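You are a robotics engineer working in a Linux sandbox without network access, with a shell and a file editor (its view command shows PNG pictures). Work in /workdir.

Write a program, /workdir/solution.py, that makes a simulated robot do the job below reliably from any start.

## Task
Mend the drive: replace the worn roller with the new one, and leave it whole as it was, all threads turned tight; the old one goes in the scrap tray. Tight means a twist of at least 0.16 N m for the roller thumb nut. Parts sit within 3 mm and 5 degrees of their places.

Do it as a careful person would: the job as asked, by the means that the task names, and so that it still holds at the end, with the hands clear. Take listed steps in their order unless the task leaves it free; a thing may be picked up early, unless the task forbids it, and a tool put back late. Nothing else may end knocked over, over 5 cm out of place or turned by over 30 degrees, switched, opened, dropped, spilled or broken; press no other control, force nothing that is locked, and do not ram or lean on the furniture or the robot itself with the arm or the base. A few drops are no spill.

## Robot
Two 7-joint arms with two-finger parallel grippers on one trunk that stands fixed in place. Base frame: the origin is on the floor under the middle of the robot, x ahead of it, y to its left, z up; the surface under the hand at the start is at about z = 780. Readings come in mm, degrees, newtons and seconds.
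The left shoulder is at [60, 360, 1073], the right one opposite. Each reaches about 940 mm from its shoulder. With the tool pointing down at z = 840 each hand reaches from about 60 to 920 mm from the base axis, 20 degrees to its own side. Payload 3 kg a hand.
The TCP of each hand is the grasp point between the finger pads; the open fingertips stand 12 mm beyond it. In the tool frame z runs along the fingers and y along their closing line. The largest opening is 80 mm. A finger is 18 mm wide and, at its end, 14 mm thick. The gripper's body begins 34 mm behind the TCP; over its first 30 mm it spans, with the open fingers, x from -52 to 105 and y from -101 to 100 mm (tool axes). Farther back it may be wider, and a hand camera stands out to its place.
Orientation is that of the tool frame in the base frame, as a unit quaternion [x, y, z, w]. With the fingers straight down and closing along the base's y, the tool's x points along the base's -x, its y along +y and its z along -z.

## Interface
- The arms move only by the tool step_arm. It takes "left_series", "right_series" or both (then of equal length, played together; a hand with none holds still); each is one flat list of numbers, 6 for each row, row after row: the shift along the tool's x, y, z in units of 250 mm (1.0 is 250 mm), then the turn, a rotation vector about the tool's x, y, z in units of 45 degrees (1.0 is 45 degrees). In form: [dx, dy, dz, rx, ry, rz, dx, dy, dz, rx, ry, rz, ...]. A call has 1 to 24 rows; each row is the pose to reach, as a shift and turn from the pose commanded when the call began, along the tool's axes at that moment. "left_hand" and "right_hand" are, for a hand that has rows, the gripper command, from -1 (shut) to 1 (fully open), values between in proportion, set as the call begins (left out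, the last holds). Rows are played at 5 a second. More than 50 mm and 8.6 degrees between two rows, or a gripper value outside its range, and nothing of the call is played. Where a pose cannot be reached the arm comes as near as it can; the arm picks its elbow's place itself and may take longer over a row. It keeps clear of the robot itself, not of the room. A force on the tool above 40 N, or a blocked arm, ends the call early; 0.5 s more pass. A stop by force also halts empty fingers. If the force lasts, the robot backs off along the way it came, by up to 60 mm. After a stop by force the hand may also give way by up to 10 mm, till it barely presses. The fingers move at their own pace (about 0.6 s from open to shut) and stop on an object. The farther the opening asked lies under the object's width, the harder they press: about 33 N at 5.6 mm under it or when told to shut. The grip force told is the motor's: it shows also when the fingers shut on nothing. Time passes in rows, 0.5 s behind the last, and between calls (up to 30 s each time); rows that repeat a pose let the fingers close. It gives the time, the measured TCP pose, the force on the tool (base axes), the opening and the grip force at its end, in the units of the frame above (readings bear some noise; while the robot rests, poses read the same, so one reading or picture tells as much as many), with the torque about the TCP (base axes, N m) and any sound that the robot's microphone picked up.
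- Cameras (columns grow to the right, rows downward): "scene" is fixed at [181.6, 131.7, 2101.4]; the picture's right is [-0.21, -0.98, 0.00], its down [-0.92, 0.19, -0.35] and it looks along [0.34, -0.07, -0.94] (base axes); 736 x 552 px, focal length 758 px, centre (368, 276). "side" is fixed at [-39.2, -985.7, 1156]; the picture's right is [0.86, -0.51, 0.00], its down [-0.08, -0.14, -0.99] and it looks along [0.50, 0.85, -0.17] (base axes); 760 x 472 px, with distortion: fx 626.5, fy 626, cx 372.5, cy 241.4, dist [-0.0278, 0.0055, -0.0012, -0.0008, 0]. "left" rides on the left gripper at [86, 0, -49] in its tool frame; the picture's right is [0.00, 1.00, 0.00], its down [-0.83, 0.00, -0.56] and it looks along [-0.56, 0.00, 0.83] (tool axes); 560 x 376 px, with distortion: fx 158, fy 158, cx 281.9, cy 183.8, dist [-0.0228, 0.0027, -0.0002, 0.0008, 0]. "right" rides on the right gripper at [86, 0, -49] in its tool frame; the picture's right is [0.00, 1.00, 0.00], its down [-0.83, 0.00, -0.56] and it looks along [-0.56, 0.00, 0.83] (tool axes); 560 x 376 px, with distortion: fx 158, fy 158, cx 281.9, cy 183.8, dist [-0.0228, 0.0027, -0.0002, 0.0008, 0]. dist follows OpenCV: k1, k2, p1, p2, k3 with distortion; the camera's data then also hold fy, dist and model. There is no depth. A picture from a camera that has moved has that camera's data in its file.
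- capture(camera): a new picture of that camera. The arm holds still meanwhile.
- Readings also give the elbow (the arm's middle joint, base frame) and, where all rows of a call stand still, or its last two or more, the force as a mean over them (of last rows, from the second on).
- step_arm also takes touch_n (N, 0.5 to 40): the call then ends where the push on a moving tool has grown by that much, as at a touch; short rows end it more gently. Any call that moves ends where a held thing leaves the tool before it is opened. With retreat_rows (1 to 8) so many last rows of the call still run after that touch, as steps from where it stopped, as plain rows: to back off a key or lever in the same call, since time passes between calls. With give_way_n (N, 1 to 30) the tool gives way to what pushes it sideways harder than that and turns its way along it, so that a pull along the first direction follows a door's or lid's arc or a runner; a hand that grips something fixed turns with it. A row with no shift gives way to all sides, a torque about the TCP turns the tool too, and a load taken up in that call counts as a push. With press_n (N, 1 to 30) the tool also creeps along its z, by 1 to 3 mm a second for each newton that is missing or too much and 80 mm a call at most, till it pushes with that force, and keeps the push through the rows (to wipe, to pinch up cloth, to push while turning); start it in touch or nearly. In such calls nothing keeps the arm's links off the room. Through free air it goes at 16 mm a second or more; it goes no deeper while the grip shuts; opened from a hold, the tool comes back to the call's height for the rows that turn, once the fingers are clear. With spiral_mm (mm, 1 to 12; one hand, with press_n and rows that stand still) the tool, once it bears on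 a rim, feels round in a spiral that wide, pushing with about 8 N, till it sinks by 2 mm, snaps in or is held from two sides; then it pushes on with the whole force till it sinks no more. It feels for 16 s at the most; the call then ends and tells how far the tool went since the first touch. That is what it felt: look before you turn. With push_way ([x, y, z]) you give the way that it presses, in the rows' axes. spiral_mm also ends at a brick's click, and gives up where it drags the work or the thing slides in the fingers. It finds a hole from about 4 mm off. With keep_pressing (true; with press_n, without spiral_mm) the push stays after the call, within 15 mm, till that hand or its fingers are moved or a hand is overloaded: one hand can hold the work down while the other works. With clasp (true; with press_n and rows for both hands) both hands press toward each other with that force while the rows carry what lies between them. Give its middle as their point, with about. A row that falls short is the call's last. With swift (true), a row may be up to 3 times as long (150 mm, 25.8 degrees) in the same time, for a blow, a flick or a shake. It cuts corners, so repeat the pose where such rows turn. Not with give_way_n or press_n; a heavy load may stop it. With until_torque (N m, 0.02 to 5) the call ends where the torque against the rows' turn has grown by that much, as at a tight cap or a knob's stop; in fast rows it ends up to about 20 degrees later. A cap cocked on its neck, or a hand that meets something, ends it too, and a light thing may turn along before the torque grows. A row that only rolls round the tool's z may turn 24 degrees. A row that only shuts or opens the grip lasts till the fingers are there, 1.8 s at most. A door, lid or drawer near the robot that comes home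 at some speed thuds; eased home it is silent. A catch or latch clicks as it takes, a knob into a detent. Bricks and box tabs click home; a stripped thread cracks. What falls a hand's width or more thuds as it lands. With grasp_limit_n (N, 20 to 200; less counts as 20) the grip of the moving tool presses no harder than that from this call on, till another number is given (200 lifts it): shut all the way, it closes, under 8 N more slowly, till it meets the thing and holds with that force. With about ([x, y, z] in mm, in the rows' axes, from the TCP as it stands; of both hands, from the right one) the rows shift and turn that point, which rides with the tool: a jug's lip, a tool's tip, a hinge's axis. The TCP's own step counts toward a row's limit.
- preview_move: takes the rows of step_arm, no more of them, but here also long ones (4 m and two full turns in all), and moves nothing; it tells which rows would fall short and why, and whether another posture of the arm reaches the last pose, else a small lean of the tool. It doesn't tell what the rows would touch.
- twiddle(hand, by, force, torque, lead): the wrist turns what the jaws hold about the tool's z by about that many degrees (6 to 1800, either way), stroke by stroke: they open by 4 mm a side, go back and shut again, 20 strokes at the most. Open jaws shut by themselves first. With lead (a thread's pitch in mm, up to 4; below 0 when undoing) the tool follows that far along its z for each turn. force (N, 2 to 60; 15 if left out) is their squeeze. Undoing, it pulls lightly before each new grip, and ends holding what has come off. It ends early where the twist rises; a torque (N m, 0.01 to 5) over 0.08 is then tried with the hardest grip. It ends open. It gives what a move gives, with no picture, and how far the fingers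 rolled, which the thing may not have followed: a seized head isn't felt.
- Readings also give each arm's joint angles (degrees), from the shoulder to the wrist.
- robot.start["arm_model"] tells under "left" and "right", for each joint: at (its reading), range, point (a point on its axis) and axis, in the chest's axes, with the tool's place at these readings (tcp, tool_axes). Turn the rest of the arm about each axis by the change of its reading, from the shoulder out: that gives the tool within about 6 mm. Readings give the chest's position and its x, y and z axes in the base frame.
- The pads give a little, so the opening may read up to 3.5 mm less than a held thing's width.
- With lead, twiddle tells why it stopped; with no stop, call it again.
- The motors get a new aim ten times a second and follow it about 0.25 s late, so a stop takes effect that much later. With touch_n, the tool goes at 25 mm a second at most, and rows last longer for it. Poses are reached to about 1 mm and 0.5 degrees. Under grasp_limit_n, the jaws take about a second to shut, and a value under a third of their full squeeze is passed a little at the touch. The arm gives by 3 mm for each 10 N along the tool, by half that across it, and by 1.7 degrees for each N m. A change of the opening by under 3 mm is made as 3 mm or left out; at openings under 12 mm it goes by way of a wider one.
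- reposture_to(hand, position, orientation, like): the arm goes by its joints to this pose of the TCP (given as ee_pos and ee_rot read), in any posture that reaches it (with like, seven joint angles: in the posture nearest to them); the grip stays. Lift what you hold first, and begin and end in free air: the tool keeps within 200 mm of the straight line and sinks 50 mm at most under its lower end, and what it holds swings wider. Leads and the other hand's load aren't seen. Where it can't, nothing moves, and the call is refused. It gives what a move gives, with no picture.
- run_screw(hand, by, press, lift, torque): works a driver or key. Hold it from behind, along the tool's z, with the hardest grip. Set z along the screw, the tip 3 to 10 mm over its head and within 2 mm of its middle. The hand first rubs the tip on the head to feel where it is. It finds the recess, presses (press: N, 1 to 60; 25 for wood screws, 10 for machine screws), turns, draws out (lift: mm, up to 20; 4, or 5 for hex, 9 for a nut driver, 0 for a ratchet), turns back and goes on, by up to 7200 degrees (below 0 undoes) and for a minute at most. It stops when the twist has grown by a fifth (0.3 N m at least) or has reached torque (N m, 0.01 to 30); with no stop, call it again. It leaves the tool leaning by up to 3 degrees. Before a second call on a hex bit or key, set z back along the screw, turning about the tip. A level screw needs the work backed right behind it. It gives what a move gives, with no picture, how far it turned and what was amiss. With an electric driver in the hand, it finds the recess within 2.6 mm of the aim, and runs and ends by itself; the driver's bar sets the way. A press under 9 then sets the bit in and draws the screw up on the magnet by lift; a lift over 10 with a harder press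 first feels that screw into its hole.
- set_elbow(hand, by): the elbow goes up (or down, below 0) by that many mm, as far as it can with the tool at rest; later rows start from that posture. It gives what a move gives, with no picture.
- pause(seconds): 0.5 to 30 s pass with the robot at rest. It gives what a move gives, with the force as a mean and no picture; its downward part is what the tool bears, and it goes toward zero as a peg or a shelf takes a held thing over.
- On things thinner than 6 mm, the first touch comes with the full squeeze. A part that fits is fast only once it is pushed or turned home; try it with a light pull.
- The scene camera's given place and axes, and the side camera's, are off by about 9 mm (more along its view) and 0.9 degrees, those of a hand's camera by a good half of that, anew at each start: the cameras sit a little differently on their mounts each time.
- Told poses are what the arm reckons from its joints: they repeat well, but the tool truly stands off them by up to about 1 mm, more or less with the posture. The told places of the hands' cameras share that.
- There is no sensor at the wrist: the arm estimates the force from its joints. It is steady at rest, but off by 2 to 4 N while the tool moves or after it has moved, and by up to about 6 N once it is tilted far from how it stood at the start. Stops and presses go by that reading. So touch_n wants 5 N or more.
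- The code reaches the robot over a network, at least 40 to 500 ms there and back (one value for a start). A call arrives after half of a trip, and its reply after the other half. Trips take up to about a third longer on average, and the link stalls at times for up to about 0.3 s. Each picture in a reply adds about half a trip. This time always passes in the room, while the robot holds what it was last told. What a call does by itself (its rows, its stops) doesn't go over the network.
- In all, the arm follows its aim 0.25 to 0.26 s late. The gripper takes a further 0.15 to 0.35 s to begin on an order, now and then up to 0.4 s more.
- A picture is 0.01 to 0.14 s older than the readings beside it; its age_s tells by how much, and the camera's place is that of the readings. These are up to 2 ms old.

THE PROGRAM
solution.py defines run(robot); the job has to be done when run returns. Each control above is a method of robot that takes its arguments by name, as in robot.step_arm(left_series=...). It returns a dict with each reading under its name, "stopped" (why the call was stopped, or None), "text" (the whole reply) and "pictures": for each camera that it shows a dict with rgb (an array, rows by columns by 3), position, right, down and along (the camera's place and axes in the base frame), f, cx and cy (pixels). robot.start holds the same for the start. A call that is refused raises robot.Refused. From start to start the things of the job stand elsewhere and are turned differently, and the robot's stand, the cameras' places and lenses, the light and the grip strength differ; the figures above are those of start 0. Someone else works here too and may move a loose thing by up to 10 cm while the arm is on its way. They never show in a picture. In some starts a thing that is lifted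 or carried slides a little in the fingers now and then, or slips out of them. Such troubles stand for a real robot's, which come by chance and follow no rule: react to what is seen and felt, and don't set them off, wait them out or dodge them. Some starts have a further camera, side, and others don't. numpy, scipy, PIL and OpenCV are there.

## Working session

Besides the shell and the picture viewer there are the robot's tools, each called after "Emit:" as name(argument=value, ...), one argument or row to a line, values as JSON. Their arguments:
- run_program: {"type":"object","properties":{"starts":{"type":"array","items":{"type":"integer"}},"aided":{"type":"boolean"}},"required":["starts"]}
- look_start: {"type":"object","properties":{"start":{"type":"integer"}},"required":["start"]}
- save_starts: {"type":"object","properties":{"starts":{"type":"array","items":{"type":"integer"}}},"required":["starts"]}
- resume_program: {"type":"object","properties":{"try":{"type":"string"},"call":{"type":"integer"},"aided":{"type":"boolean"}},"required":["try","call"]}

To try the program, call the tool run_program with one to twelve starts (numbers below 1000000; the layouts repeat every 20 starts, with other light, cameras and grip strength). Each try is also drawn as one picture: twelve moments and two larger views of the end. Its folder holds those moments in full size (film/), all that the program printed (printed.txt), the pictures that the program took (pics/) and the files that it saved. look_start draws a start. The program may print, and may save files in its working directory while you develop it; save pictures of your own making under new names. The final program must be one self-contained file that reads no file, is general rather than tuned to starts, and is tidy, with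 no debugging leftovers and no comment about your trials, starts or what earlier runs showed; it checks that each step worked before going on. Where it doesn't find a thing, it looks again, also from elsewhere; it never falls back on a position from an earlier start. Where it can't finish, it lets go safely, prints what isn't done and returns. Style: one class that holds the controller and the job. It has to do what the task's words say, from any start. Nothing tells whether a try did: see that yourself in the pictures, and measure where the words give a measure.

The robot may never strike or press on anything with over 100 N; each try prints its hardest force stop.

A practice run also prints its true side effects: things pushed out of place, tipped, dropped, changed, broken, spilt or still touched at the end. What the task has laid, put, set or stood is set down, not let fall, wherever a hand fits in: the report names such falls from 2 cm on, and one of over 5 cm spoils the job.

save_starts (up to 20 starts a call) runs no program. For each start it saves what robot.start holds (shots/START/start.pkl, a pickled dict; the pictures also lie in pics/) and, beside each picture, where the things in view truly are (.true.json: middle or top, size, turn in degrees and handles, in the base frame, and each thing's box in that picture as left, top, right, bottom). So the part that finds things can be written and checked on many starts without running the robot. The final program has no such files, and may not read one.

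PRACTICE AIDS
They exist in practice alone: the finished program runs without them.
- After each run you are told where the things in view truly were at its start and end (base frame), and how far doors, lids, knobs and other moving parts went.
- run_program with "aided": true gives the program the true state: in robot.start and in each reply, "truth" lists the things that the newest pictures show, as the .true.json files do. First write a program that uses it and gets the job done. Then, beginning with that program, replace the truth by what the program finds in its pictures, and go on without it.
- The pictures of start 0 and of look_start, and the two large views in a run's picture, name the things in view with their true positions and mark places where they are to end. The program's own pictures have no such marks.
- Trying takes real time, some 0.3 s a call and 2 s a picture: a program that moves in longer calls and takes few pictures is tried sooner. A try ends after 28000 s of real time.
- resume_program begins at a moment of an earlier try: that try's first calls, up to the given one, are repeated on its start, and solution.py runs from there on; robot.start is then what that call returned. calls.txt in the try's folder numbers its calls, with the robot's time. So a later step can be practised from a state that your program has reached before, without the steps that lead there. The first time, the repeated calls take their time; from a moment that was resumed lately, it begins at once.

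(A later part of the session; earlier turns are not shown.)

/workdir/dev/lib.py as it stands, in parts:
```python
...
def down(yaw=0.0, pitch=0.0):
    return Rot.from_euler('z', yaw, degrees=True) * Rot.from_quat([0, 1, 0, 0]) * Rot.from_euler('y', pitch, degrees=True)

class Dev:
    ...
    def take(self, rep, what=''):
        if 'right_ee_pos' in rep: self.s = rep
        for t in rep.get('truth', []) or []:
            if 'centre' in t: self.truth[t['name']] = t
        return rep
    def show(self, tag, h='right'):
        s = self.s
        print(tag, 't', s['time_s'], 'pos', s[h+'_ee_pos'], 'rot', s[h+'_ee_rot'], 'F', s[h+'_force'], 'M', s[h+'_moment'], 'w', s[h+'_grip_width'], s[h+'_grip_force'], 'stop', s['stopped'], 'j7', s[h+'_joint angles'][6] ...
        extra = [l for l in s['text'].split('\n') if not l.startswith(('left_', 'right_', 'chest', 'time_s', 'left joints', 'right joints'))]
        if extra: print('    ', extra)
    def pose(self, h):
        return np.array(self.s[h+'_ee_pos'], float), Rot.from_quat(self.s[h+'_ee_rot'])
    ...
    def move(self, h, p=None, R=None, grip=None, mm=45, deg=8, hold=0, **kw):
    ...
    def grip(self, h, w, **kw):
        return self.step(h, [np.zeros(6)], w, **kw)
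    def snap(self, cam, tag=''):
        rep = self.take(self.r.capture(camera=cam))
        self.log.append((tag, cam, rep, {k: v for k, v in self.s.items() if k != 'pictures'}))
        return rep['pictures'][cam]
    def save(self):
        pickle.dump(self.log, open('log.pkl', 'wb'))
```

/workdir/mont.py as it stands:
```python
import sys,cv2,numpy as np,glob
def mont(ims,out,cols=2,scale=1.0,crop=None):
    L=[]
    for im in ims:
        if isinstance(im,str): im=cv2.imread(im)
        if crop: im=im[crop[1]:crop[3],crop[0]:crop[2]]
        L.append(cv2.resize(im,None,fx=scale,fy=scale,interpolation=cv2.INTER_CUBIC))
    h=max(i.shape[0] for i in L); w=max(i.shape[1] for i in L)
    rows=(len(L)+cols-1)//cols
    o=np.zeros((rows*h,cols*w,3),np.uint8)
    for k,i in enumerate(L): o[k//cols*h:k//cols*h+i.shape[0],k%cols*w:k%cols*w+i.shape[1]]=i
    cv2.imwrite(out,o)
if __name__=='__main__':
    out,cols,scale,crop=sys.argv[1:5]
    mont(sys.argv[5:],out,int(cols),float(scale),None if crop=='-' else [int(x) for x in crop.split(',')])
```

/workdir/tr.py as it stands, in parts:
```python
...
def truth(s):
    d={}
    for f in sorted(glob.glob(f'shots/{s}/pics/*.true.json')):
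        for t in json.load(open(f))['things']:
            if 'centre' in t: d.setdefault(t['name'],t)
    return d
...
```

View /workdir/v/a.png

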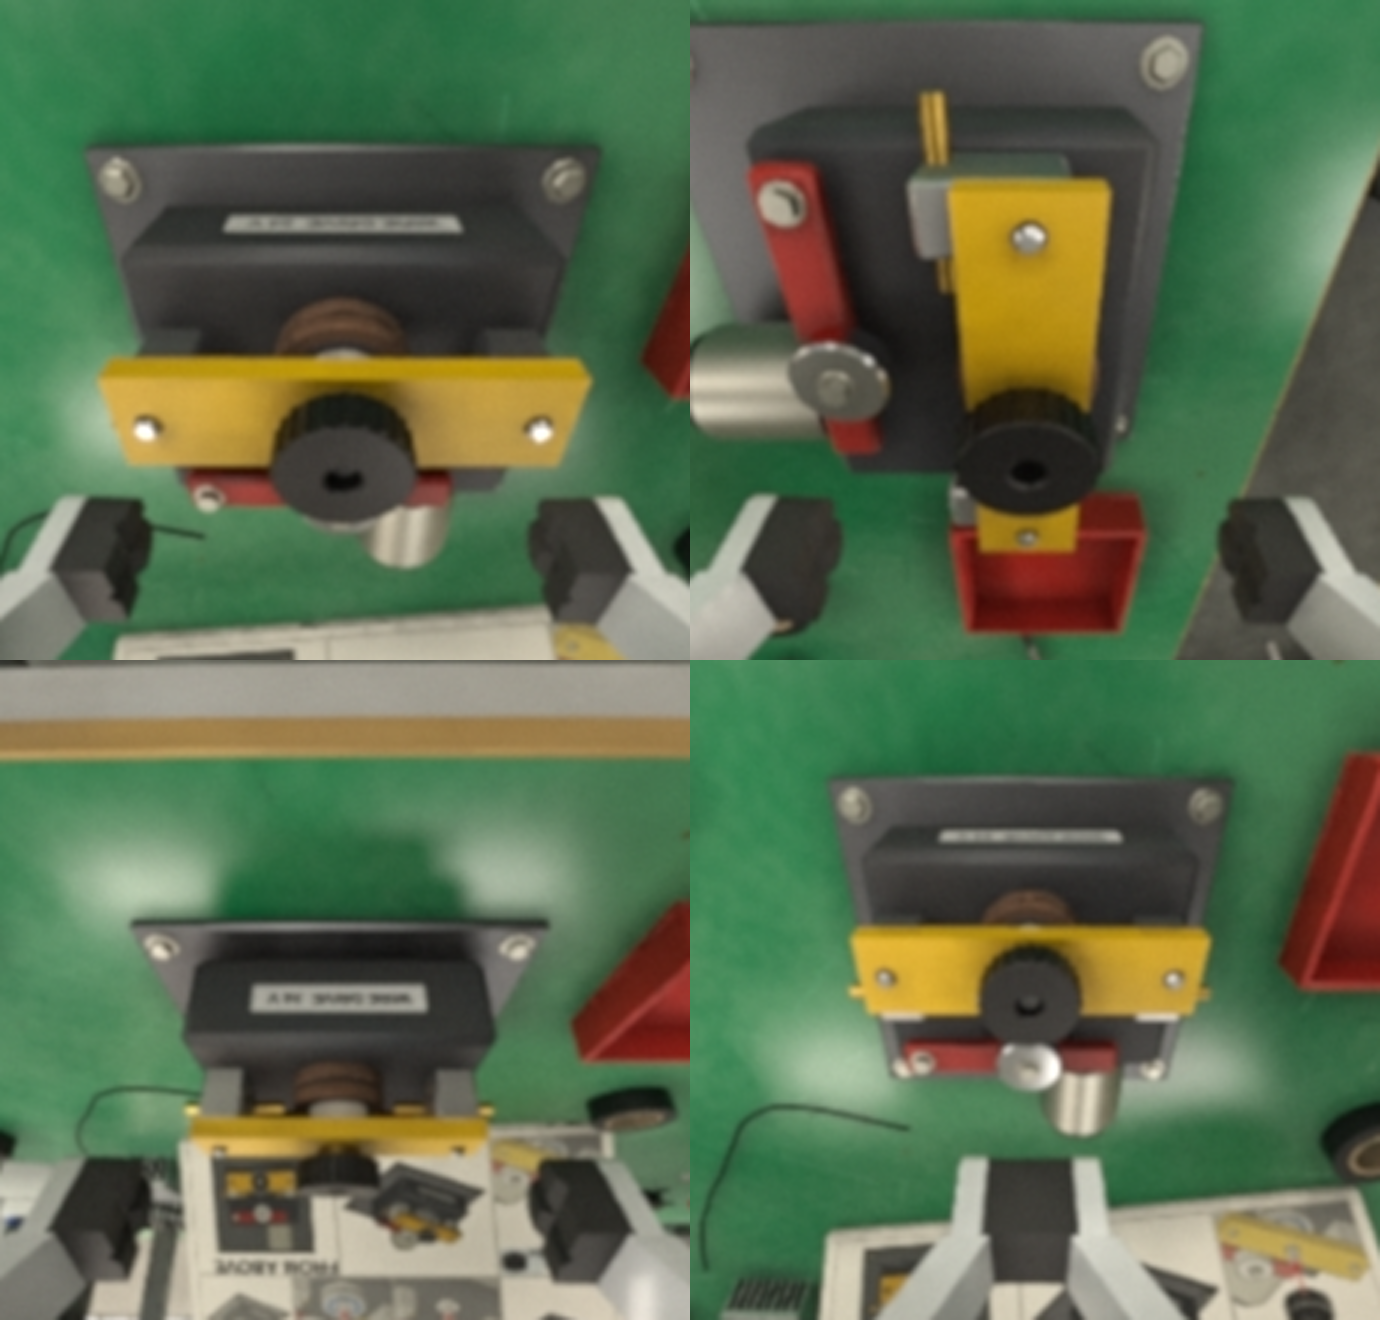

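```bash
cd /workdir; cat > dev/e2.py <<'E'
def run(robot):
    d = Dev(robot); h='right'
    c = np.array([701., -50, 869])
    d.move('left', [500, 400, 1100])
    d.move(h, [c[0], c[1], 920], down(0), grip=46); d.show('above')
    d.move(h, [c[0], c[1], 875], down(0)); d.show('at')
    d.snap(h, 'at')
    d.grip(h, 0, grasp_limit_n=20); d.show('gripped')
    d.take(robot.pause(seconds=1)); d.show('pause')
    d.snap(h, 'gripped')
    for i in range(8):
        d.take(robot.twiddle(hand=h, by=-360, force=20, lead=-1.25)); d.show('tw')
        d.snap(h, 'tw')
        print([ (k, v['centre'], v['yaw']) for k, v in d.truth.items() if 'nut' in k])
        if d.s['right_grip_force'] > 5: break
    d.move(h, d.pose(h)[0]+[0, 0, 30]); d.show('up'); d.snap(h, 'up'); d.snap('side')
    d.save()
E
cat dev/lib.py dev/e2.py > solution.py
```

```text
(no output)
```

Emit:
run_program(
  starts=[1],
  aided=true,
)

```text
start 1: the program ran to its end; ended at 242 s after 24 calls; force stops 0; side effects: drive nut is still touched; picture: runs/004_start1/film.png
truly, at the start (base frame, mm): new roller middle [645.0, -229.0, 787.0], turned 134.0 degrees; roller spacer middle [701.0, -50.0, 848.0], turned -90.0 degrees; roller keeper middle [701.0, -50.0, 856.0], turned -90.0 degrees; roller thumb nut middle [701.0, -50.0, 869.0], turned -90.0 degrees; worn roller middle [701.0, -50.0, 837.0], turned -90.0 degrees; scrap tray top [690.0, 135.0, 784.0], turned -90.0 degrees; scrap tray middle [690.0, 135.0, 793.0], turned -90.0 degrees; cross screwdriver middle [680.0, 335.0, 795.0], turned -77.0 degrees
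truly, at the end (base frame, mm): new roller middle [645.0, -229.0, 787.0], turned 134.0 degrees; roller spacer middle [701.0, -50.0, 848.0], turned -90.0 degrees; roller keeper middle [701.0, -50.0, 856.0], turned -90.0 degrees; roller thumb nut middle [702.0, -50.0, 912.0], turned 139.0 degrees; worn roller middle [701.0, -50.0, 837.0], turned -90.0 degrees; scrap tray top [690.0, 135.0, 784.0], turned -90.0 degrees; scrap tray middle [690.0, 135.0, 793.0], turned -90.0 degrees; insulating tape middle [874.0, 183.0, 789.0], turned -111.0 degrees; hook-up wire middle [928.0, -264.0, 781.0]; drive leaflet middle [1060.0, 6.0, 913.0], turned -81.0 degrees; cross screwdriver middle [680.0, 335.0, 795.0], turned -77.0 degrees
above t 4.3 pos [701.1, -49.0, 918.8] rot [-0.001, 1.0, -0.001, -0.001] F [0.7, -1.7, 0.1] M [0.13, 0.21, -0.03] w 45.9 0.1 stop None j7 29.7
at t 5.3 pos [701.5, -51.0, 875.8] rot [0.0, 1.0, 0.0, 0.0] F [0.3, 1.1, -1.8] M [-0.19, 0.07, -0.1] w 45.9 0.0 stop None j7 29.9
gripped t 7.1 pos [701.4, -50.0, 876.1] rot [0.0, 1.0, 0.001, 0.001] F [2.3, 3.8, -1.5] M [-0.19, 0.06, -0.15] w 31.6 16.9 stop None j7 29.9
pause t 8.7 pos [701.4, -50.0, 876.1] rot [0.0, 1.0, 0.001, 0.001] F [2.3, 3.6, -1.6] M [-0.16, 0.05, -0.16] w 31.6 16.9 stop None j7 29.9
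tw t 42.9 pos [700.8, -49.9, 877.5] rot [1.0, -0.005, -0.002, 0.0] F [-0.3, -1.8, -0.4] M [0.07, -0.02, -0.12] w 49.1 0.2 stop None j7 -136.8
     ['fingers rolled: -360.0', 'strokes: 4']
[('roller thumb nut', [701.0, -50.0, 870.0], -103.0)]
tw t 78.3 pos [702.1, -50.0, 879.6] rot [1.0, -0.003, -0.005, 0.005] F [-0.7, -0.1, 1.1] M [-0.07, -0.07, -0.08] w 48.1 0.0 stop None j7 -138.4
     ['fingers rolled: -360.0', 'strokes: 3']
[('roller thumb nut', [701.0, -50.0, 871.0], -103.0)]
tw t 114.3 pos [701.3, -49.8, 881.2] rot [1.0, 0.004, -0.006, 0.011] F [0.2, -0.7, 1.8] M [-0.05, 0.07, -0.05] w 48.1 0.0 stop None j7 -139.4
     ['fingers rolled: -360.0', 'strokes: 3']
[('roller thumb nut', [701.0, -50.0, 873.0], -101.0)]
tw t 149.8 pos [701.1, -49.7, 882.2] rot [1.0, 0.004, -0.01, 0.013] F [-0.5, 0.5, -0.5] M [-0.08, -0.28, -0.01] w 48.1 0.0 stop None j7 -139.9
     ['fingers rolled: -360.0', 'strokes: 3']
[('roller thumb nut', [701.0, -50.0, 874.0], -101.0)]
tw t 185.5 pos [700.6, -49.7, 883.1] rot [1.0, 0.008, -0.011, 0.016] F [0.2, 0.2, 0.7] M [-0.21, 0.2, -0.1] w 48.1 0.1 stop None j7 -140.4
     ['fingers rolled: -360.0', 'strokes: 3']
[('roller thumb nut', [701.0, -50.0, 875.0], -101.0)]
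tw t 221.4 pos [700.7, -49.7, 884.9] rot [1.0, 0.009, -0.015, 0.018] F [1.2, 0.6, -0.3] M [-0.28, 0.3, -0.08] w 48.3 0.1 stop None j7 -140.9
     ['fingers rolled: -360.0', 'strokes: 3']
[('roller thumb nut', [701.0, -50.0, 876.0], -101.0)]
tw t 240.8 pos [701.9, -49.6, 890.9] rot [0.861, 0.507, -0.025, 0.008] F [0.3, -0.1, -0.8] M [-0.16, 0.11, -0.21] w 31.1 17.5 stop it has come off its thread and is still held j7 -197.4
     ['fingers rolled: -240.0', 'strokes: 2', 'stopped: it has come off its thread and is still held']
[('roller thumb nut', [702.0, -50.0, 882.0], 139.0)]
up t 241.7 pos [701.7, -49.6, 921.2] rot [0.861, 0.507, -0.025, 0.007] F [-0.8, 0.3, 0.1] M [-0.2, -0.03, -0.07] w 31.1 17.0 stop None j7 -198.1
```

```bash
cd /workdir; P=runs/004_start1/pics; ls $P | grep png | tr '\n' ' '; cat runs/004_start1/calls.txt | tr '\n' ';'; F=($(ls $P/*right.png)); python3 mont.py v/a.png 2 3 170,130,400,300 ${F[1]} ${F[2]} ${F[-2]} ${F[-1]}
```

```text
000_left.png 000_right.png 000_scene.png 000_side.png 005_right.png 008_right.png 011_right.png 014_right.png 017_right.png 020_right.png 023_right.png 026_right.png 029_right.png 031_right.png 032_side.png 1 1.6 s step_arm;2 4.3 s step_arm;3 5.3 s step_arm;4 5.3 s capture;5 7.1 s step_arm;6 8.7 s pause;7 8.8 s capture;8 42.9 s twiddle;9 43.0 s capture;10 78.3 s twiddle;11 78.4 s capture;12 114.3 s twiddle;13 114.4 s capture;14 149.8 s twiddle;15 149.8 s capture;16 185.5 s twiddle;17 185.6 s capture;18 221.4 s twiddle;19 221.5 s capture;20 240.8 s twiddle;21 240.9 s capture;22 241.7 s step_arm;23 241.8 s capture;24 241.8 s capture;
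```

View /workdir/v/a.png

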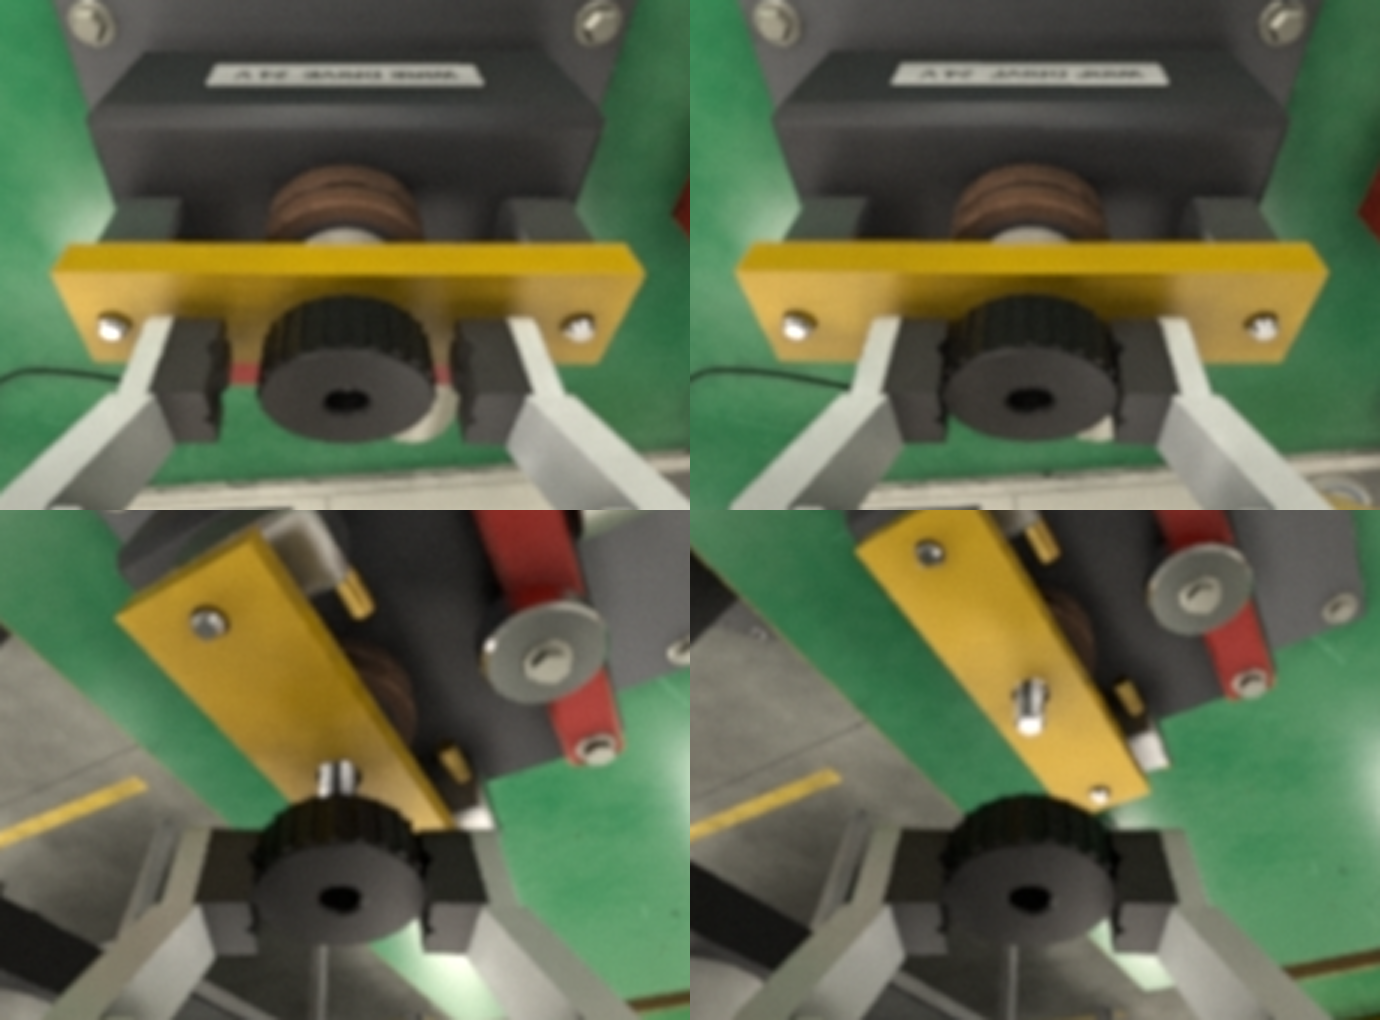

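```bash
cd /workdir; cat >> dev/lib.py <<'E'
    def tr(self, *names):
        print('      ', [(k, v['centre'], v['yaw'], v['tilt']) for k, v in self.truth.items() if any(n in k for n in names)])
E
cat > dev/e3.py <<'E'
def run(robot):
    d = Dev(robot); h='right'
    c = np.array([701., -50, 0]); P = lambda x, y, z: c+[x, y, z]
    def put(x, y, z, yaw, w, tag):
        d.move(h, P(x, y, 900), down(yaw)); d.move(h, P(x, y, z+8), down(yaw))
        d.move(h, P(x, y, z-6), down(yaw), touch_n=5, mm=2); d.show('touch '+tag)
        d.grip(h, w); d.move(h, P(x, y, 840), down(yaw)); d.snap(h, 'put '+tag); d.move(h, P(x, y, 910), down(yaw)); d.snap(h, 'put '+tag); d.tr(tag)
    def get(z, yaw, w, tag):
        d.move(h, P(0, 0, 910), down(yaw), grip=w); d.snap(h, 'above '+tag)
        d.move(h, P(0, 0, z+5), down(yaw)); d.move(h, P(0, 0, z), down(yaw)); d.show('at '+tag); d.snap(h, 'at '+tag)
        d.grip(h, 0, grasp_limit_n=30); d.show('grip '+tag); d.snap(h, 'grip '+tag)
        d.move(h, P(0, 0, 900), down(yaw), mm=5, touch_n=15); d.show('lift '+tag); d.snap(h, 'lift '+tag); d.tr(tag)
    d.move(h, None, down(100)); d.move(h, None, down(0)); d.show('turned')
    put(50, -170, 798, 0, 50, 'nut')
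    get(865, 90, 46, 'keeper')
    put(0, -320, 793, 90, 46, 'keeper')
    get(857, 90, 40, 'spacer')
    put(50, -230, 793, 0, 40, 'spacer')
    get(843, 90, 52, 'worn')
    d.move(h, P(-11, 185, 900), down(90)); 
    put(-11, 185, 797, 90, 52, 'worn')
    for yaw, z in [(0, 900), (0, 880), (90, 900), (45, 900), (-45, 900)]:
        d.move(h, P(0, 0, z), down(yaw), grip=80); d.snap(h, 'bare')
    d.move(h, P(-80, 0, 880), down(0, -25)); d.snap(h, 'bare')
    d.move(h, P(0, -250, 1000), down(0)); d.snap(h, 'park'); d.snap('side'); d.snap('scene')
    d.save()
E
cat dev/lib.py dev/e3.py > solution.py
```

```text
(no output)
```

Emit:
resume_program(
  try="004_start1",
  call=22,
  aided=true,
)

```text
start 1: the program ran to its end; ended at 329 s after 78 calls; force stops 2, the hardest at 40 N; side effects: none; picture: runs/005_start1/film.png
truly, at the start (base frame, mm): new roller middle [645.0, -229.0, 787.0], turned 134.0 degrees; roller spacer middle [701.0, -50.0, 848.0], turned -90.0 degrees; roller keeper middle [701.0, -50.0, 856.0], turned -90.0 degrees; roller thumb nut middle [701.0, -50.0, 869.0], turned -90.0 degrees; worn roller middle [701.0, -50.0, 837.0], turned -90.0 degrees; scrap tray top [690.0, 135.0, 784.0], turned -90.0 degrees; scrap tray middle [690.0, 135.0, 793.0], turned -90.0 degrees; cross screwdriver middle [680.0, 335.0, 795.0], turned -77.0 degrees
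truly, at the end (base frame, mm): new roller middle [645.0, -229.0, 787.0], turned 134.0 degrees; roller spacer middle [752.0, -281.0, 784.0], turned -164.0 degrees; roller keeper middle [700.0, -370.0, 784.0], turned -90.0 degrees; roller thumb nut middle [750.0, -220.0, 788.0], turned -102.0 degrees; worn roller middle [701.0, -50.0, 837.0], turned -90.0 degrees; scrap tray top [691.0, 135.0, 784.0], turned -90.0 degrees; hook-up wire middle [928.0, -264.0, 781.0]; cross screwdriver middle [680.0, 335.0, 795.0], turned -77.0 degrees; bit case middle [980.0, -445.0, 794.0], turned -85.0 degrees
truly, parts that move: circuit breaker lever turns from 0 (shut) to 50 (open) degrees: -0 at the start, -0 to -0 on the way, -0 at the end
0.21, 0.13, -0.08] w 40.2 0.0 stop None j7 -55.8
grip spacer t 280.2 pos [700.6, -50.5, 857.5] rot [-0.707, 0.708, 0.001, 0.0] F [-0.8, 0.8, -0.7] M [-0.2, 0.14, -0.11] w 23.2 29.3 stop None j7 -55.8
lift spacer t 282.7 pos [701.1, -49.5, 899.4] rot [-0.707, 0.708, 0.001, 0.0] F [-0.5, -1.1, -1.8] M [0.07, -0.01, -0.2] w 23.2 29.7 stop None j7 -56.4
       [('roller spacer', [701.0, -49.0, 890.0], -90.0, 0)]
touch spacer t 288.9 pos [751.8, -279.9, 793.7] rot [0.002, 1.0, -0.001, 0.0] F [-0.9, 0.0, -1.1] M [-0.11, -0.08, -0.12] w 22.7 26.8 stop stopped in row 7 (right hand): the force on the tool changed by as much as was asked; the commanded pose now lies on the row's line, as far along as the tool got j7 6.6
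     ["stopped in row 7 (right hand): the force on the tool changed by as much as was asked; the commanded pose now lies on the row's line, as far along as the tool got"]
       [('roller spacer', [752.0, -281.0, 784.0], -164.0, 0)]
at worn t 297.4 pos [702.3, -49.4, 858.7] rot [-0.705, 0.709, -0.013, 0.014] F [-12.4, -6.7, 27.5] M [-0.4, -0.94, -0.39] w 50.5 0.1 stop None j7 -54.6
     ['stops so far: 1, the hardest at 40 N']
grip worn t 299.2 pos [706.6, -50.2, 857.2] rot [-0.706, 0.708, -0.001, 0.004] F [-0.9, 0.3, 0.3] M [-0.21, 0.17, -0.1] w 22.1 0.0 stop stopped in row 1 (right hand): the force on the tool passed its limit at 40 N (the readings are from after the stop); the commanded pose is now the measured one j7 -55.8
     ['stops so far: 2, the hardest at 40 N', 'stopped in row 1 (right hand): the force on the tool passed its limit at 40 N (the readings are from after the stop); the commanded pose is now the measured one']
lift worn t 301.7 pos [700.7, -49.8, 899.8] rot [-0.706, 0.708, -0.002, 0.005] F [-0.2, -0.3, -1.2] M [-0.05, 0.09, -0.22] w 22.1 0.0 stop None j7 -56.0
     ['stops so far: 2, the hardest at 40 N']
       [('worn roller', [701.0, -50.0, 837.0], -90.0, 0)]
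touch worn t 307.4 pos [690.3, 135.8, 797.4] rot [0.707, -0.707, -0.001, 0.0] F [0.7, -0.8, 1.3] M [0.06, -0.01, -0.03] w 22.1 0.1 stop stopped in row 7 (right hand): the force on the tool changed by as much as was asked; the commanded pose now lies on the row's line, as far along as the tool got j7 -47.9
     ['stops so far: 2, the hardest at 40 N', "stopped in row 7 (right hand): the force on the tool changed by as much as was asked; the commanded pose now lies on the row's line, as far along as the tool got"]
       [('worn roller', [701.0, -50.0, 837.0], -90.0, 0)]
```

```bash
cd /workdir; head -22 runs/005_start1/printed.txt | cut -c1-200; cat > logm.py <<'E'
import sys,pickle,cv2
from mont import mont
run,out,cols,scale,crop=sys.argv[1:6]
log=pickle.load(open(f'runs/{run}/log.pkl','rb'))
ims=[]
for i,(tag,cam,rep,s) in enumerate(log):
    if str(i) in sys.argv[6:] or tag in sys.argv[6:]:
        ims.append(rep['pictures'][cam]['rgb'][...,::-1].copy())
if not ims: print([(i,l[0],l[1]) for i,l in enumerate(log)])
else: mont(ims,out,int(cols),float(scale),None if crop=='-' else [int(x) for x in crop.split(',')])
E
python3 logm.py 005_start1 v/a.png 3 2.4 170,110,400,300 'at keeper' 'grip keeper' 'lift keeper' 'at spacer' 'grip spacer' 'lift spacer' 'above worn' 'at worn' 'grip worn';python3 logm.py 005_start1 v/a.png 3 2.4 -
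```

```text
turned t 249.7 pos [701.7, -49.6, 922.2] rot [0.003, 1.0, 0.0, -0.001] F [0.0, 0.6, -0.5] M [-0.06, 0.05, -0.34] w 30.8 21.0 stop None j7 26.8
touch nut t 253.7 pos [750.7, -219.8, 801.2] rot [-0.003, 1.0, -0.002, 0.0] F [-0.2, 0.9, -0.7] M [-0.11, -0.13, -0.14] w 30.8 21.6 stop stopped in row 4 (right hand): the force on the tool changed by
     ["stopped in row 4 (right hand): the force on the tool changed by as much as was asked; the commanded pose now lies on the row's line, as far along as the tool got"]
       [('roller thumb nut', [750.0, -220.0, 788.0], -102.0, 0)]
at keeper t 261.5 pos [700.8, -50.1, 865.1] rot [-0.706, 0.708, 0.001, 0.0] F [-0.9, -1.9, -0.3] M [0.07, -0.12, 0.06] w 45.9 0.0 stop None j7 -56.2
grip keeper t 263.7 pos [700.6, -50.0, 865.0] rot [-0.706, 0.708, -0.003, 0.002] F [-0.5, -1.5, 0.1] M [0.06, -0.07, 0.02] w 29.4 25.4 stop None j7 -55.8
lift keeper t 266.0 pos [700.9, -50.4, 899.8] rot [-0.706, 0.708, 0.001, -0.001] F [-0.4, -1.9, -2.1] M [0.02, -0.16, -0.21] w 29.2 24.3 stop None j7 -56.6
       [('roller keeper', [701.0, -50.0, 887.0], -90.0, 0)]
touch keeper t 271.0 pos [701.7, -370.6, 796.6] rot [0.707, -0.707, -0.001, -0.001] F [-0.2, 0.1, -1.5] M [-0.05, -0.06, 0.05] w 29.2 24.5 stop stopped in row 5 (right hand): the force on the tool cha
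     ["stopped in row 5 (right hand): the force on the tool changed by as much as was asked; the commanded pose now lies on the row's line, as far along as the tool got"]
       [('roller keeper', [700.0, -370.0, 784.0], -90.0, 0)]
at spacer t 278.5 pos [700.5, -50.5, 857.4] rot [-0.707, 0.708, 0.001, 0.0] F [-1.0, 0.8, -0.1] M [-0.21, 0.13, -0.08] w 40.2 0.0 stop None j7 -55.8
grip spacer t 280.2 pos [700.6, -50.5, 857.5] rot [-0.707, 0.708, 0.001, 0.0] F [-0.8, 0.8, -0.7] M [-0.2, 0.14, -0.11] w 23.2 29.3 stop None j7 -55.8
lift spacer t 282.7 pos [701.1, -49.5, 899.4] rot [-0.707, 0.708, 0.001, 0.0] F [-0.5, -1.1, -1.8] M [0.07, -0.01, -0.2] w 23.2 29.7 stop None j7 -56.4
       [('roller spacer', [701.0, -49.0, 890.0], -90.0, 0)]
touch spacer t 288.9 pos [751.8, -279.9, 793.7] rot [0.002, 1.0, -0.001, 0.0] F [-0.9, 0.0, -1.1] M [-0.11, -0.08, -0.12] w 22.7 26.8 stop stopped in row 7 (right hand): the force on the tool changed 
     ["stopped in row 7 (right hand): the force on the tool changed by as much as was asked; the commanded pose now lies on the row's line, as far along as the tool got"]
       [('roller spacer', [752.0, -281.0, 784.0], -164.0, 0)]
at worn t 297.4 pos [702.3, -49.4, 858.7] rot [-0.705, 0.709, -0.013, 0.014] F [-12.4, -6.7, 27.5] M [-0.4, -0.94, -0.39] w 50.5 0.1 stop None j7 -54.6
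     ['stops so far: 1, the hardest at 40 N']
grip worn t 299.2 pos [706.6, -50.2, 857.2] rot [-0.706, 0.708, -0.001, 0.004] F [-0.9, 0.3, 0.3] M [-0.21, 0.17, -0.1] w 22.1 0.0 stop stopped in row 1 (right hand): the force on the tool passed its 
     ['stops so far: 2, the hardest at 40 N', 'stopped in row 1 (right hand): the force on the tool passed its limit at 40 N (the readings are from after the stop); the commanded pose is now the measu
[(0, 'put nut', 'right'), (1, 'put nut', 'right'), (2, 'above keeper', 'right'), (3, 'at keeper', 'right'), (4, 'grip keeper', 'right'), (5, 'lift keeper', 'right'), (6, 'put keeper', 'right'), (7, 'put keeper', 'right'), (8, 'above spacer', 'right'), (9, 'at spacer', 'right'), (10, 'grip spacer', 'right'), (11, 'lift spacer', 'right'), (12, 'put spacer', 'right'), (13, 'put spacer', 'right'), (14, 'above worn', 'right'), (15, 'at worn', 'right'), (16, 'grip worn', 'right'), (17, 'lift worn', 'right'), (18, 'put worn', 'right'), (19, 'put worn', 'right'), (20, 'bare', 'right'), (21, 'bare', 'right'), (22, 'bare', 'right'), (23, 'bare', 'right'), (24, 'bare', 'right'), (25, 'bare', 'right'), (26, 'park', 'right'), (27, '', 'side'), (28, '', 'scene')]
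```

View /workdir/v/a.png

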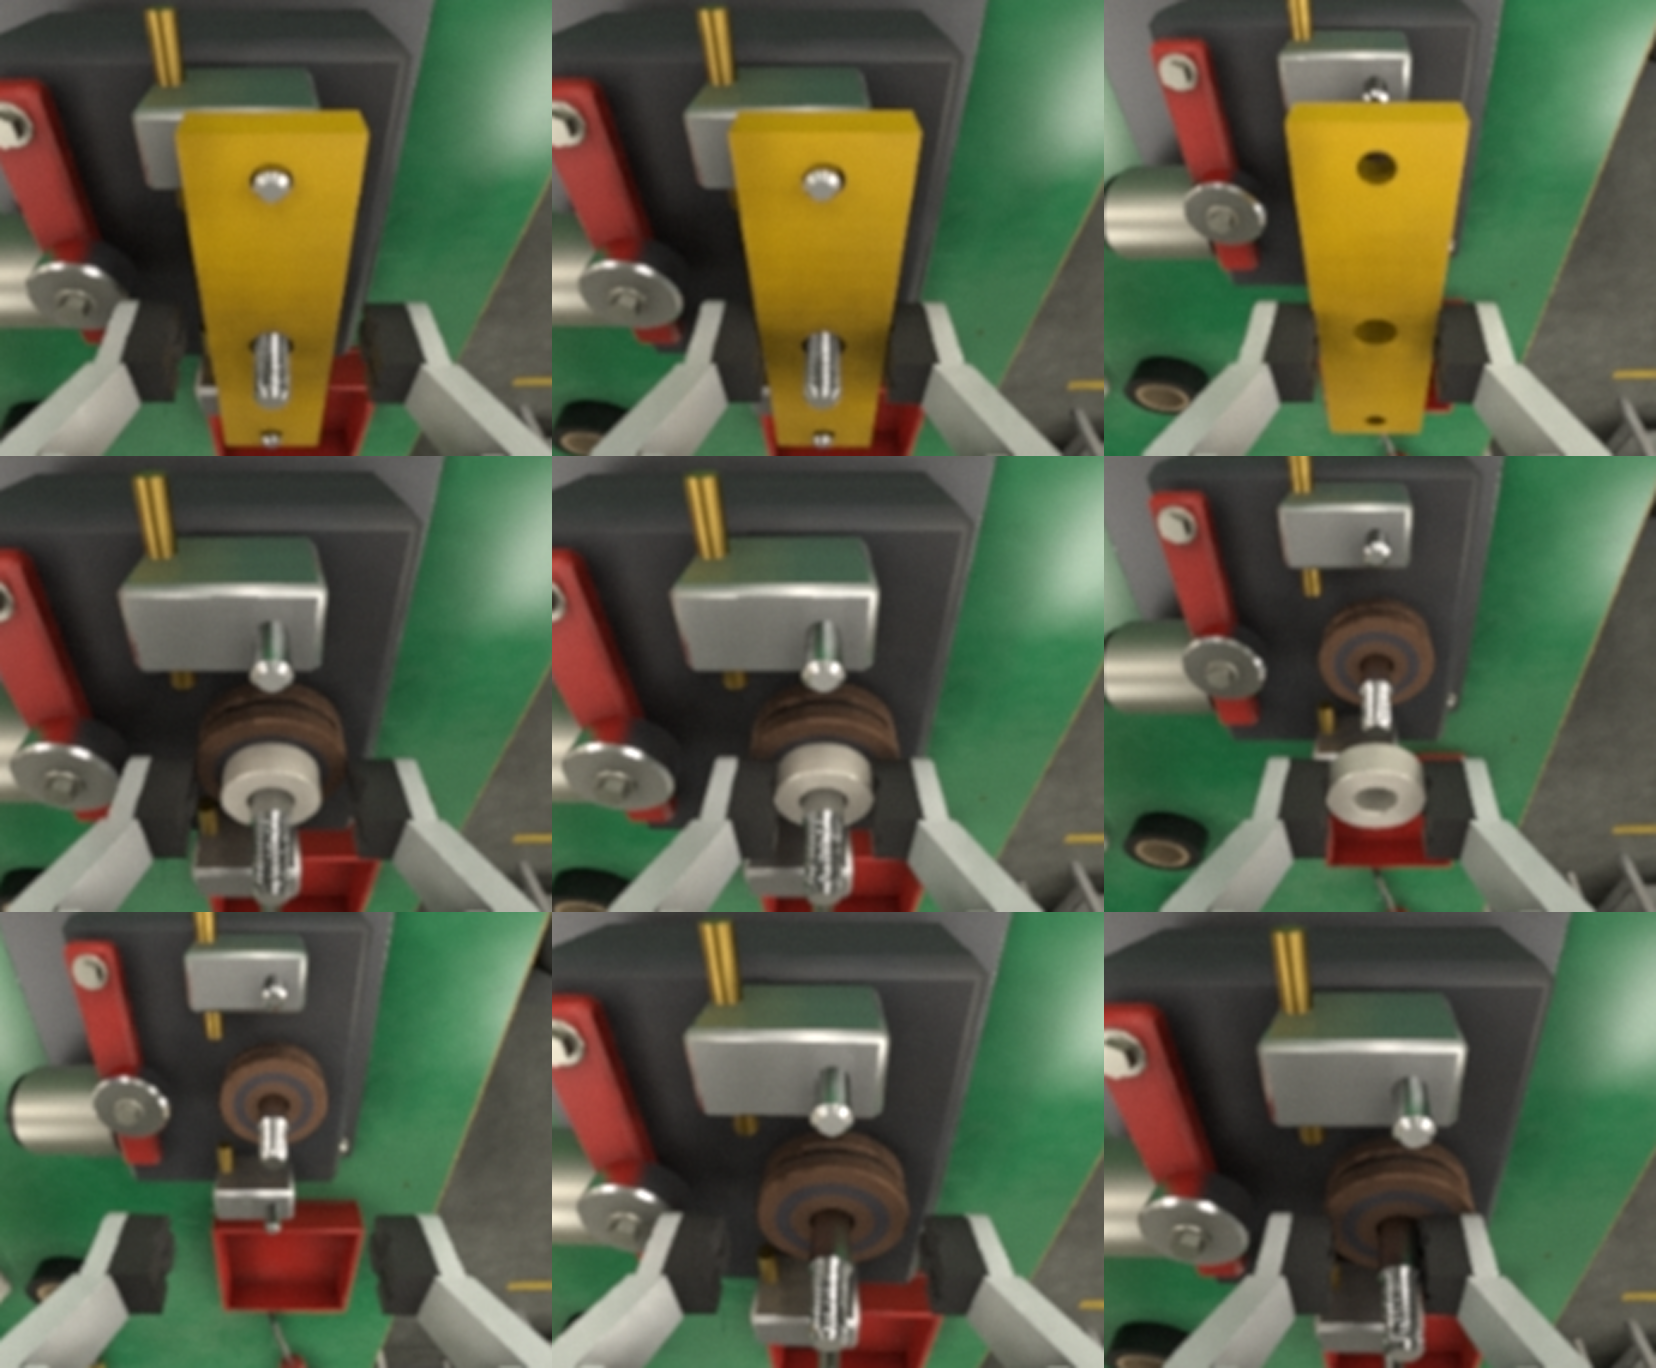

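```bash
cd /workdir; cat > geo.py <<'E'
import numpy as np,cv2,pickle
from scipy.spatial.transform import Rotation as Rot
def proj(p,X,cal=None):
    A=np.array([p['right'],p['down'],p['along']],float)
    Y=(np.asarray(X,float)-p['position'])@A.T
    if cal is not None: Y=Rot.from_rotvec(cal[3:6],degrees=True).apply((Y-cal[:3]).reshape(-1,3)).reshape(Y.shape)
    x=Y[...,0]/Y[...,2]; y=Y[...,1]/Y[...,2]
    k1,k2,p1,p2,k3=p.get('dist',[0]*5); r2=x*x+y*y; g=1+k1*r2+k2*r2*r2+k3*r2**3
    xd=x*g+2*p1*x*y+p2*(r2+2*x*x); yd=y*g+p1*(r2+2*y*y)+2*p2*x*y
    return np.stack([p['f']*xd+p['cx'],p.get('fy',p['f'])*yd+p['cy']],-1)
def ortho(p,c,z,half,res,cal=None):
    a=np.arange(-half,half+1e-6,res)
    X,Y=np.meshgrid(-a,-a,indexing='ij')
    uv=proj(p,np.stack([c[0]+X,c[1]+Y,np.full_like(X,z)],-1),cal).astype(np.float32)
    return cv2.remap(p['rgb'],uv[...,0],uv[...,1],cv2.INTER_CUBIC)
def grid(im,half,res,step=10):
    im=im.copy(); o=im.copy()
    for v in np.arange(-(half//step)*step,half+1,step):
        k=int(round((half-v)/res)); col=(255,255,0) if v%50==0 else (0,255,255)
        cv2.line(o,(k,0),(k,im.shape[0]),col,1); cv2.line(o,(0,k),(im.shape[1],k),col,1)
    return cv2.addWeighted(im,.8,o,.2,0)
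E
python3 logm.py 005_start1 v/a.png 3 2.2 160,60,410,290 bare
python3 - <<'E'
from geo import *
from mont import mont
log=pickle.load(open('runs/005_start1/log.pkl','rb'))
ims=[]
for i in (20,22):
  p=log[i][2]['pictures']['right']
  for z in (826,840,852):
    ims.append(grid(ortho(p,(701,-50),z,80,.3),80,.3)[...,::-1].copy())
mont(ims,'v/b.png',3)
E
```

```text
(no output)
```

View /workdir/v/a.png

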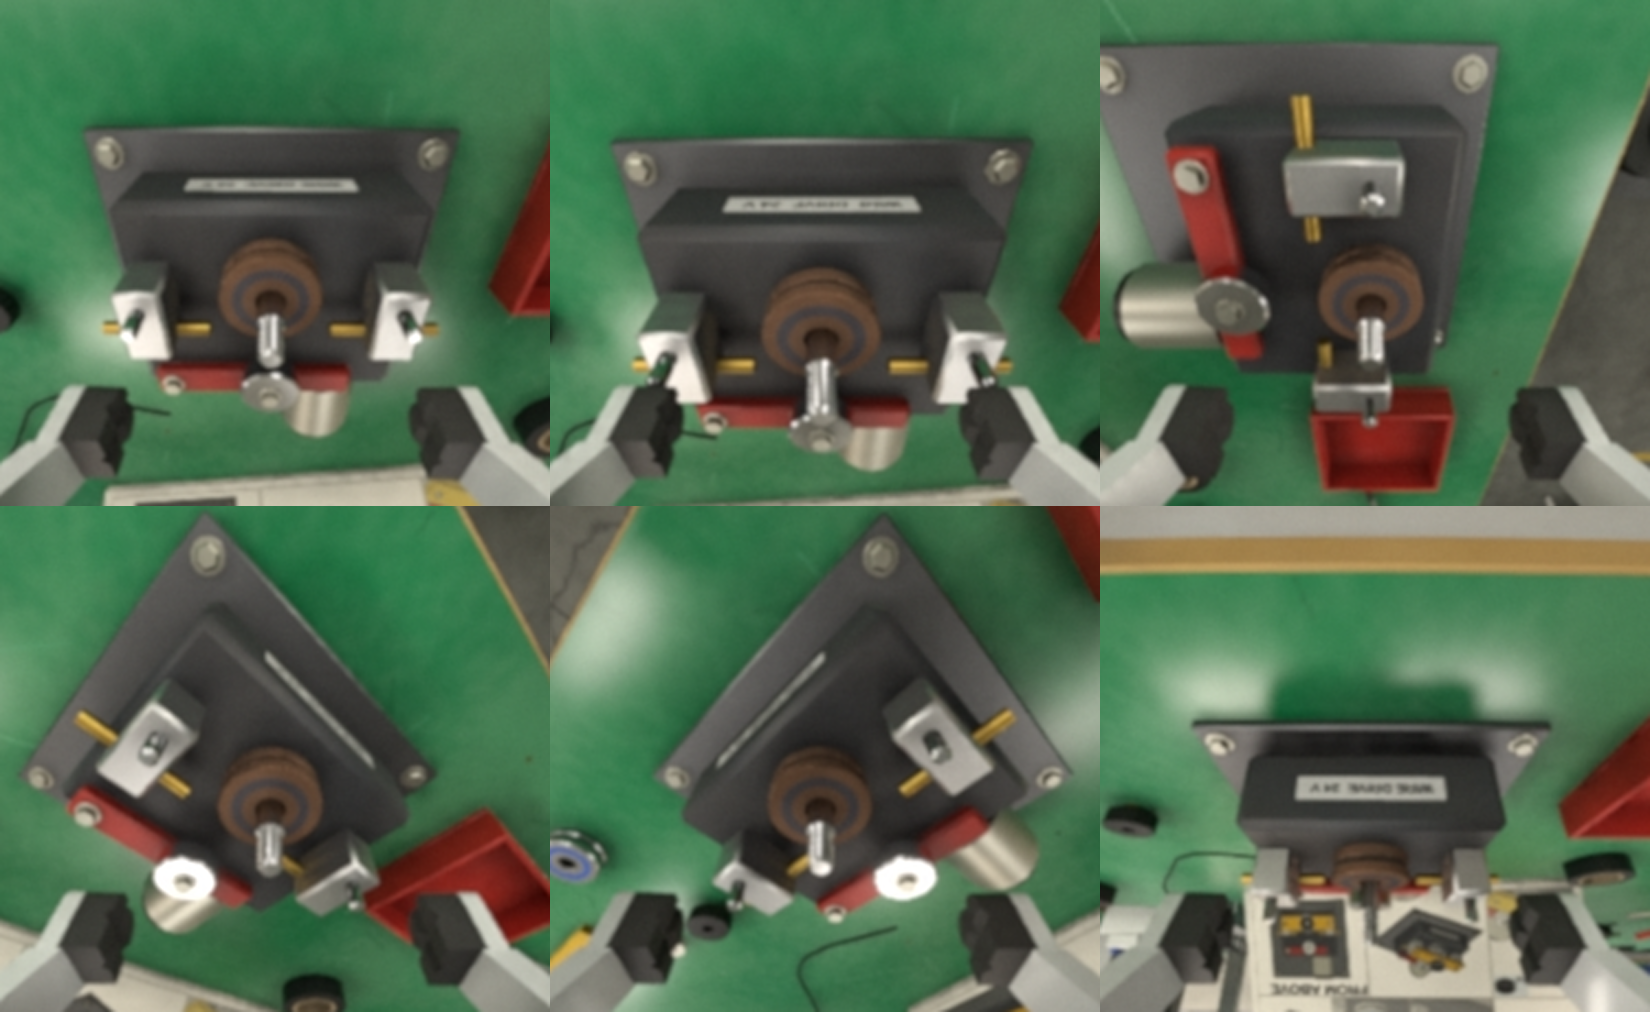

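View /workdir/v/b.png

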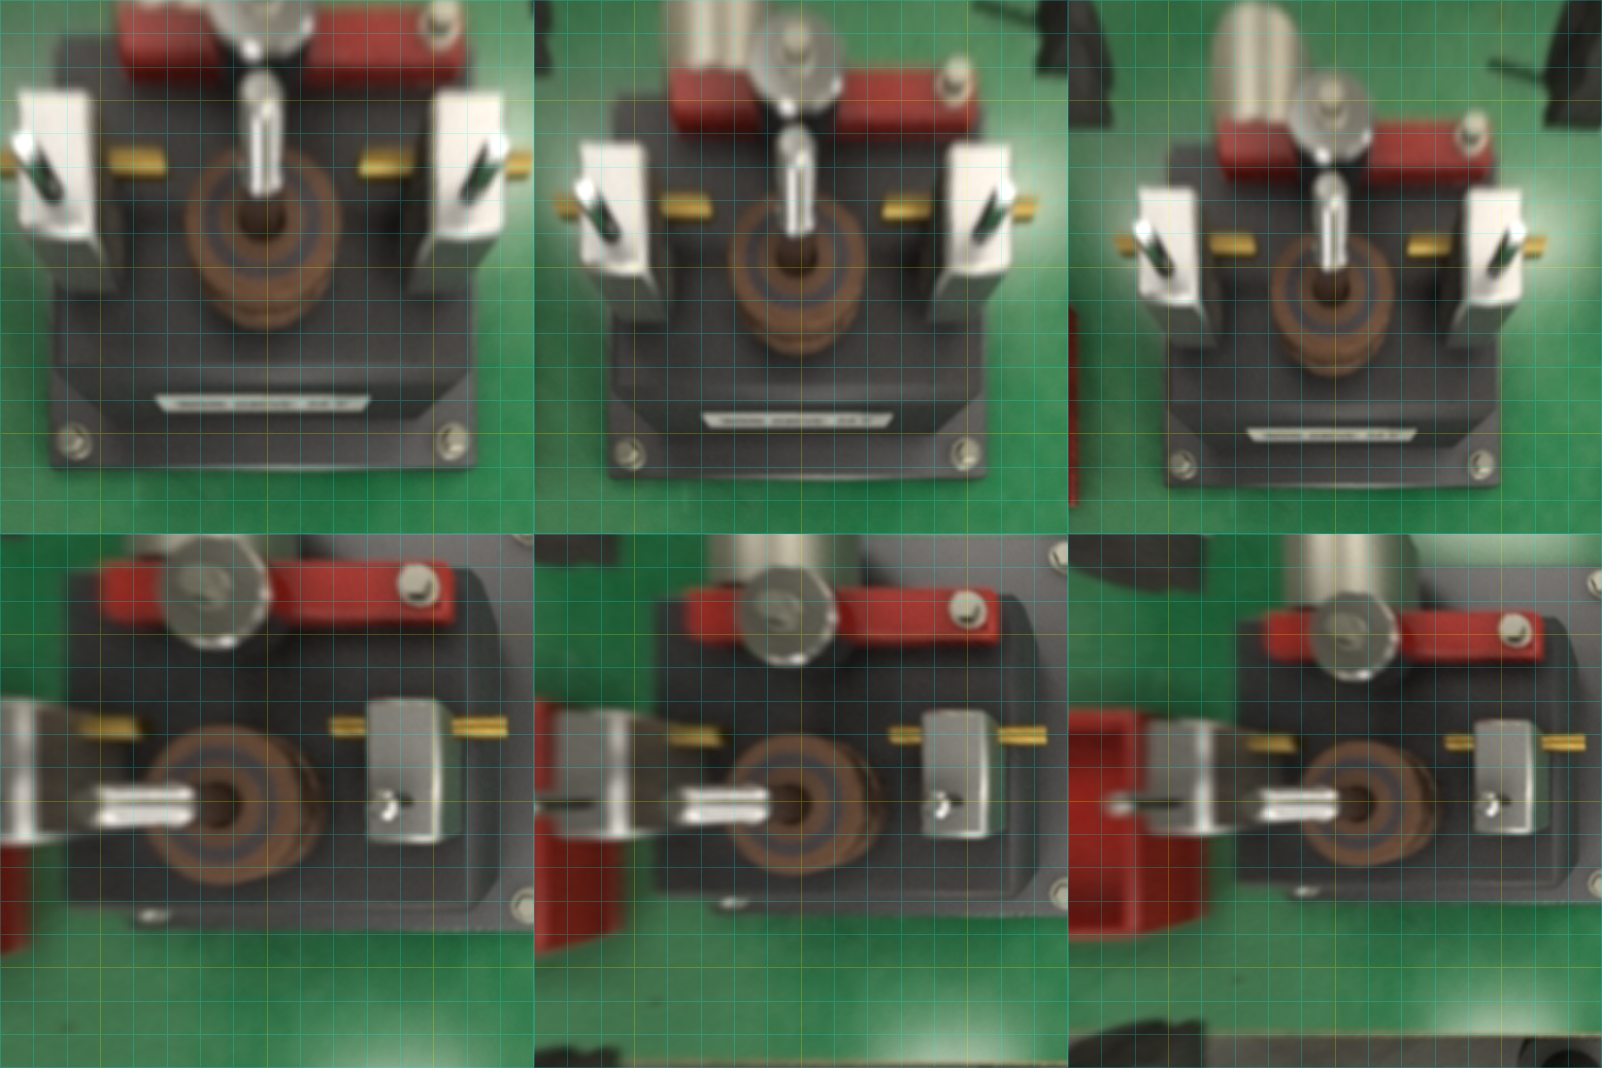

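```bash
cd /workdir; cat runs/005_start1/calls.txt | sed -n 45,75p | tr '\n' ';'; sed -i "s/'stop', s\['stopped'\]/'stop', (s['stopped'] or '')[:90]/; s/'left joints', 'right joints'))/'left joints', 'right joints', 'stopped in', 'stops so'))/" dev/lib.py
```

```text
45 272.2 s step_arm;46 273.1 s step_arm;47 273.1 s capture;48 274.2 s step_arm;49 274.2 s capture;50 276.4 s step_arm;51 276.5 s capture;52 277.7 s step_arm;53 278.5 s step_arm;54 278.6 s capture;55 280.2 s step_arm;56 280.2 s capture;57 282.7 s step_arm;58 282.7 s capture;59 285.7 s step_arm;60 286.9 s step_arm;61 288.9 s step_arm;62 290.1 s step_arm;63 291.1 s step_arm;64 291.1 s capture;65 292.2 s step_arm;66 292.3 s capture;67 295.3 s step_arm;68 295.4 s capture;69 296.6 s step_arm;70 297.4 s step_arm;71 297.4 s capture;72 299.2 s step_arm;73 299.2 s capture;74 301.7 s step_arm;75 301.7 s capture;
```

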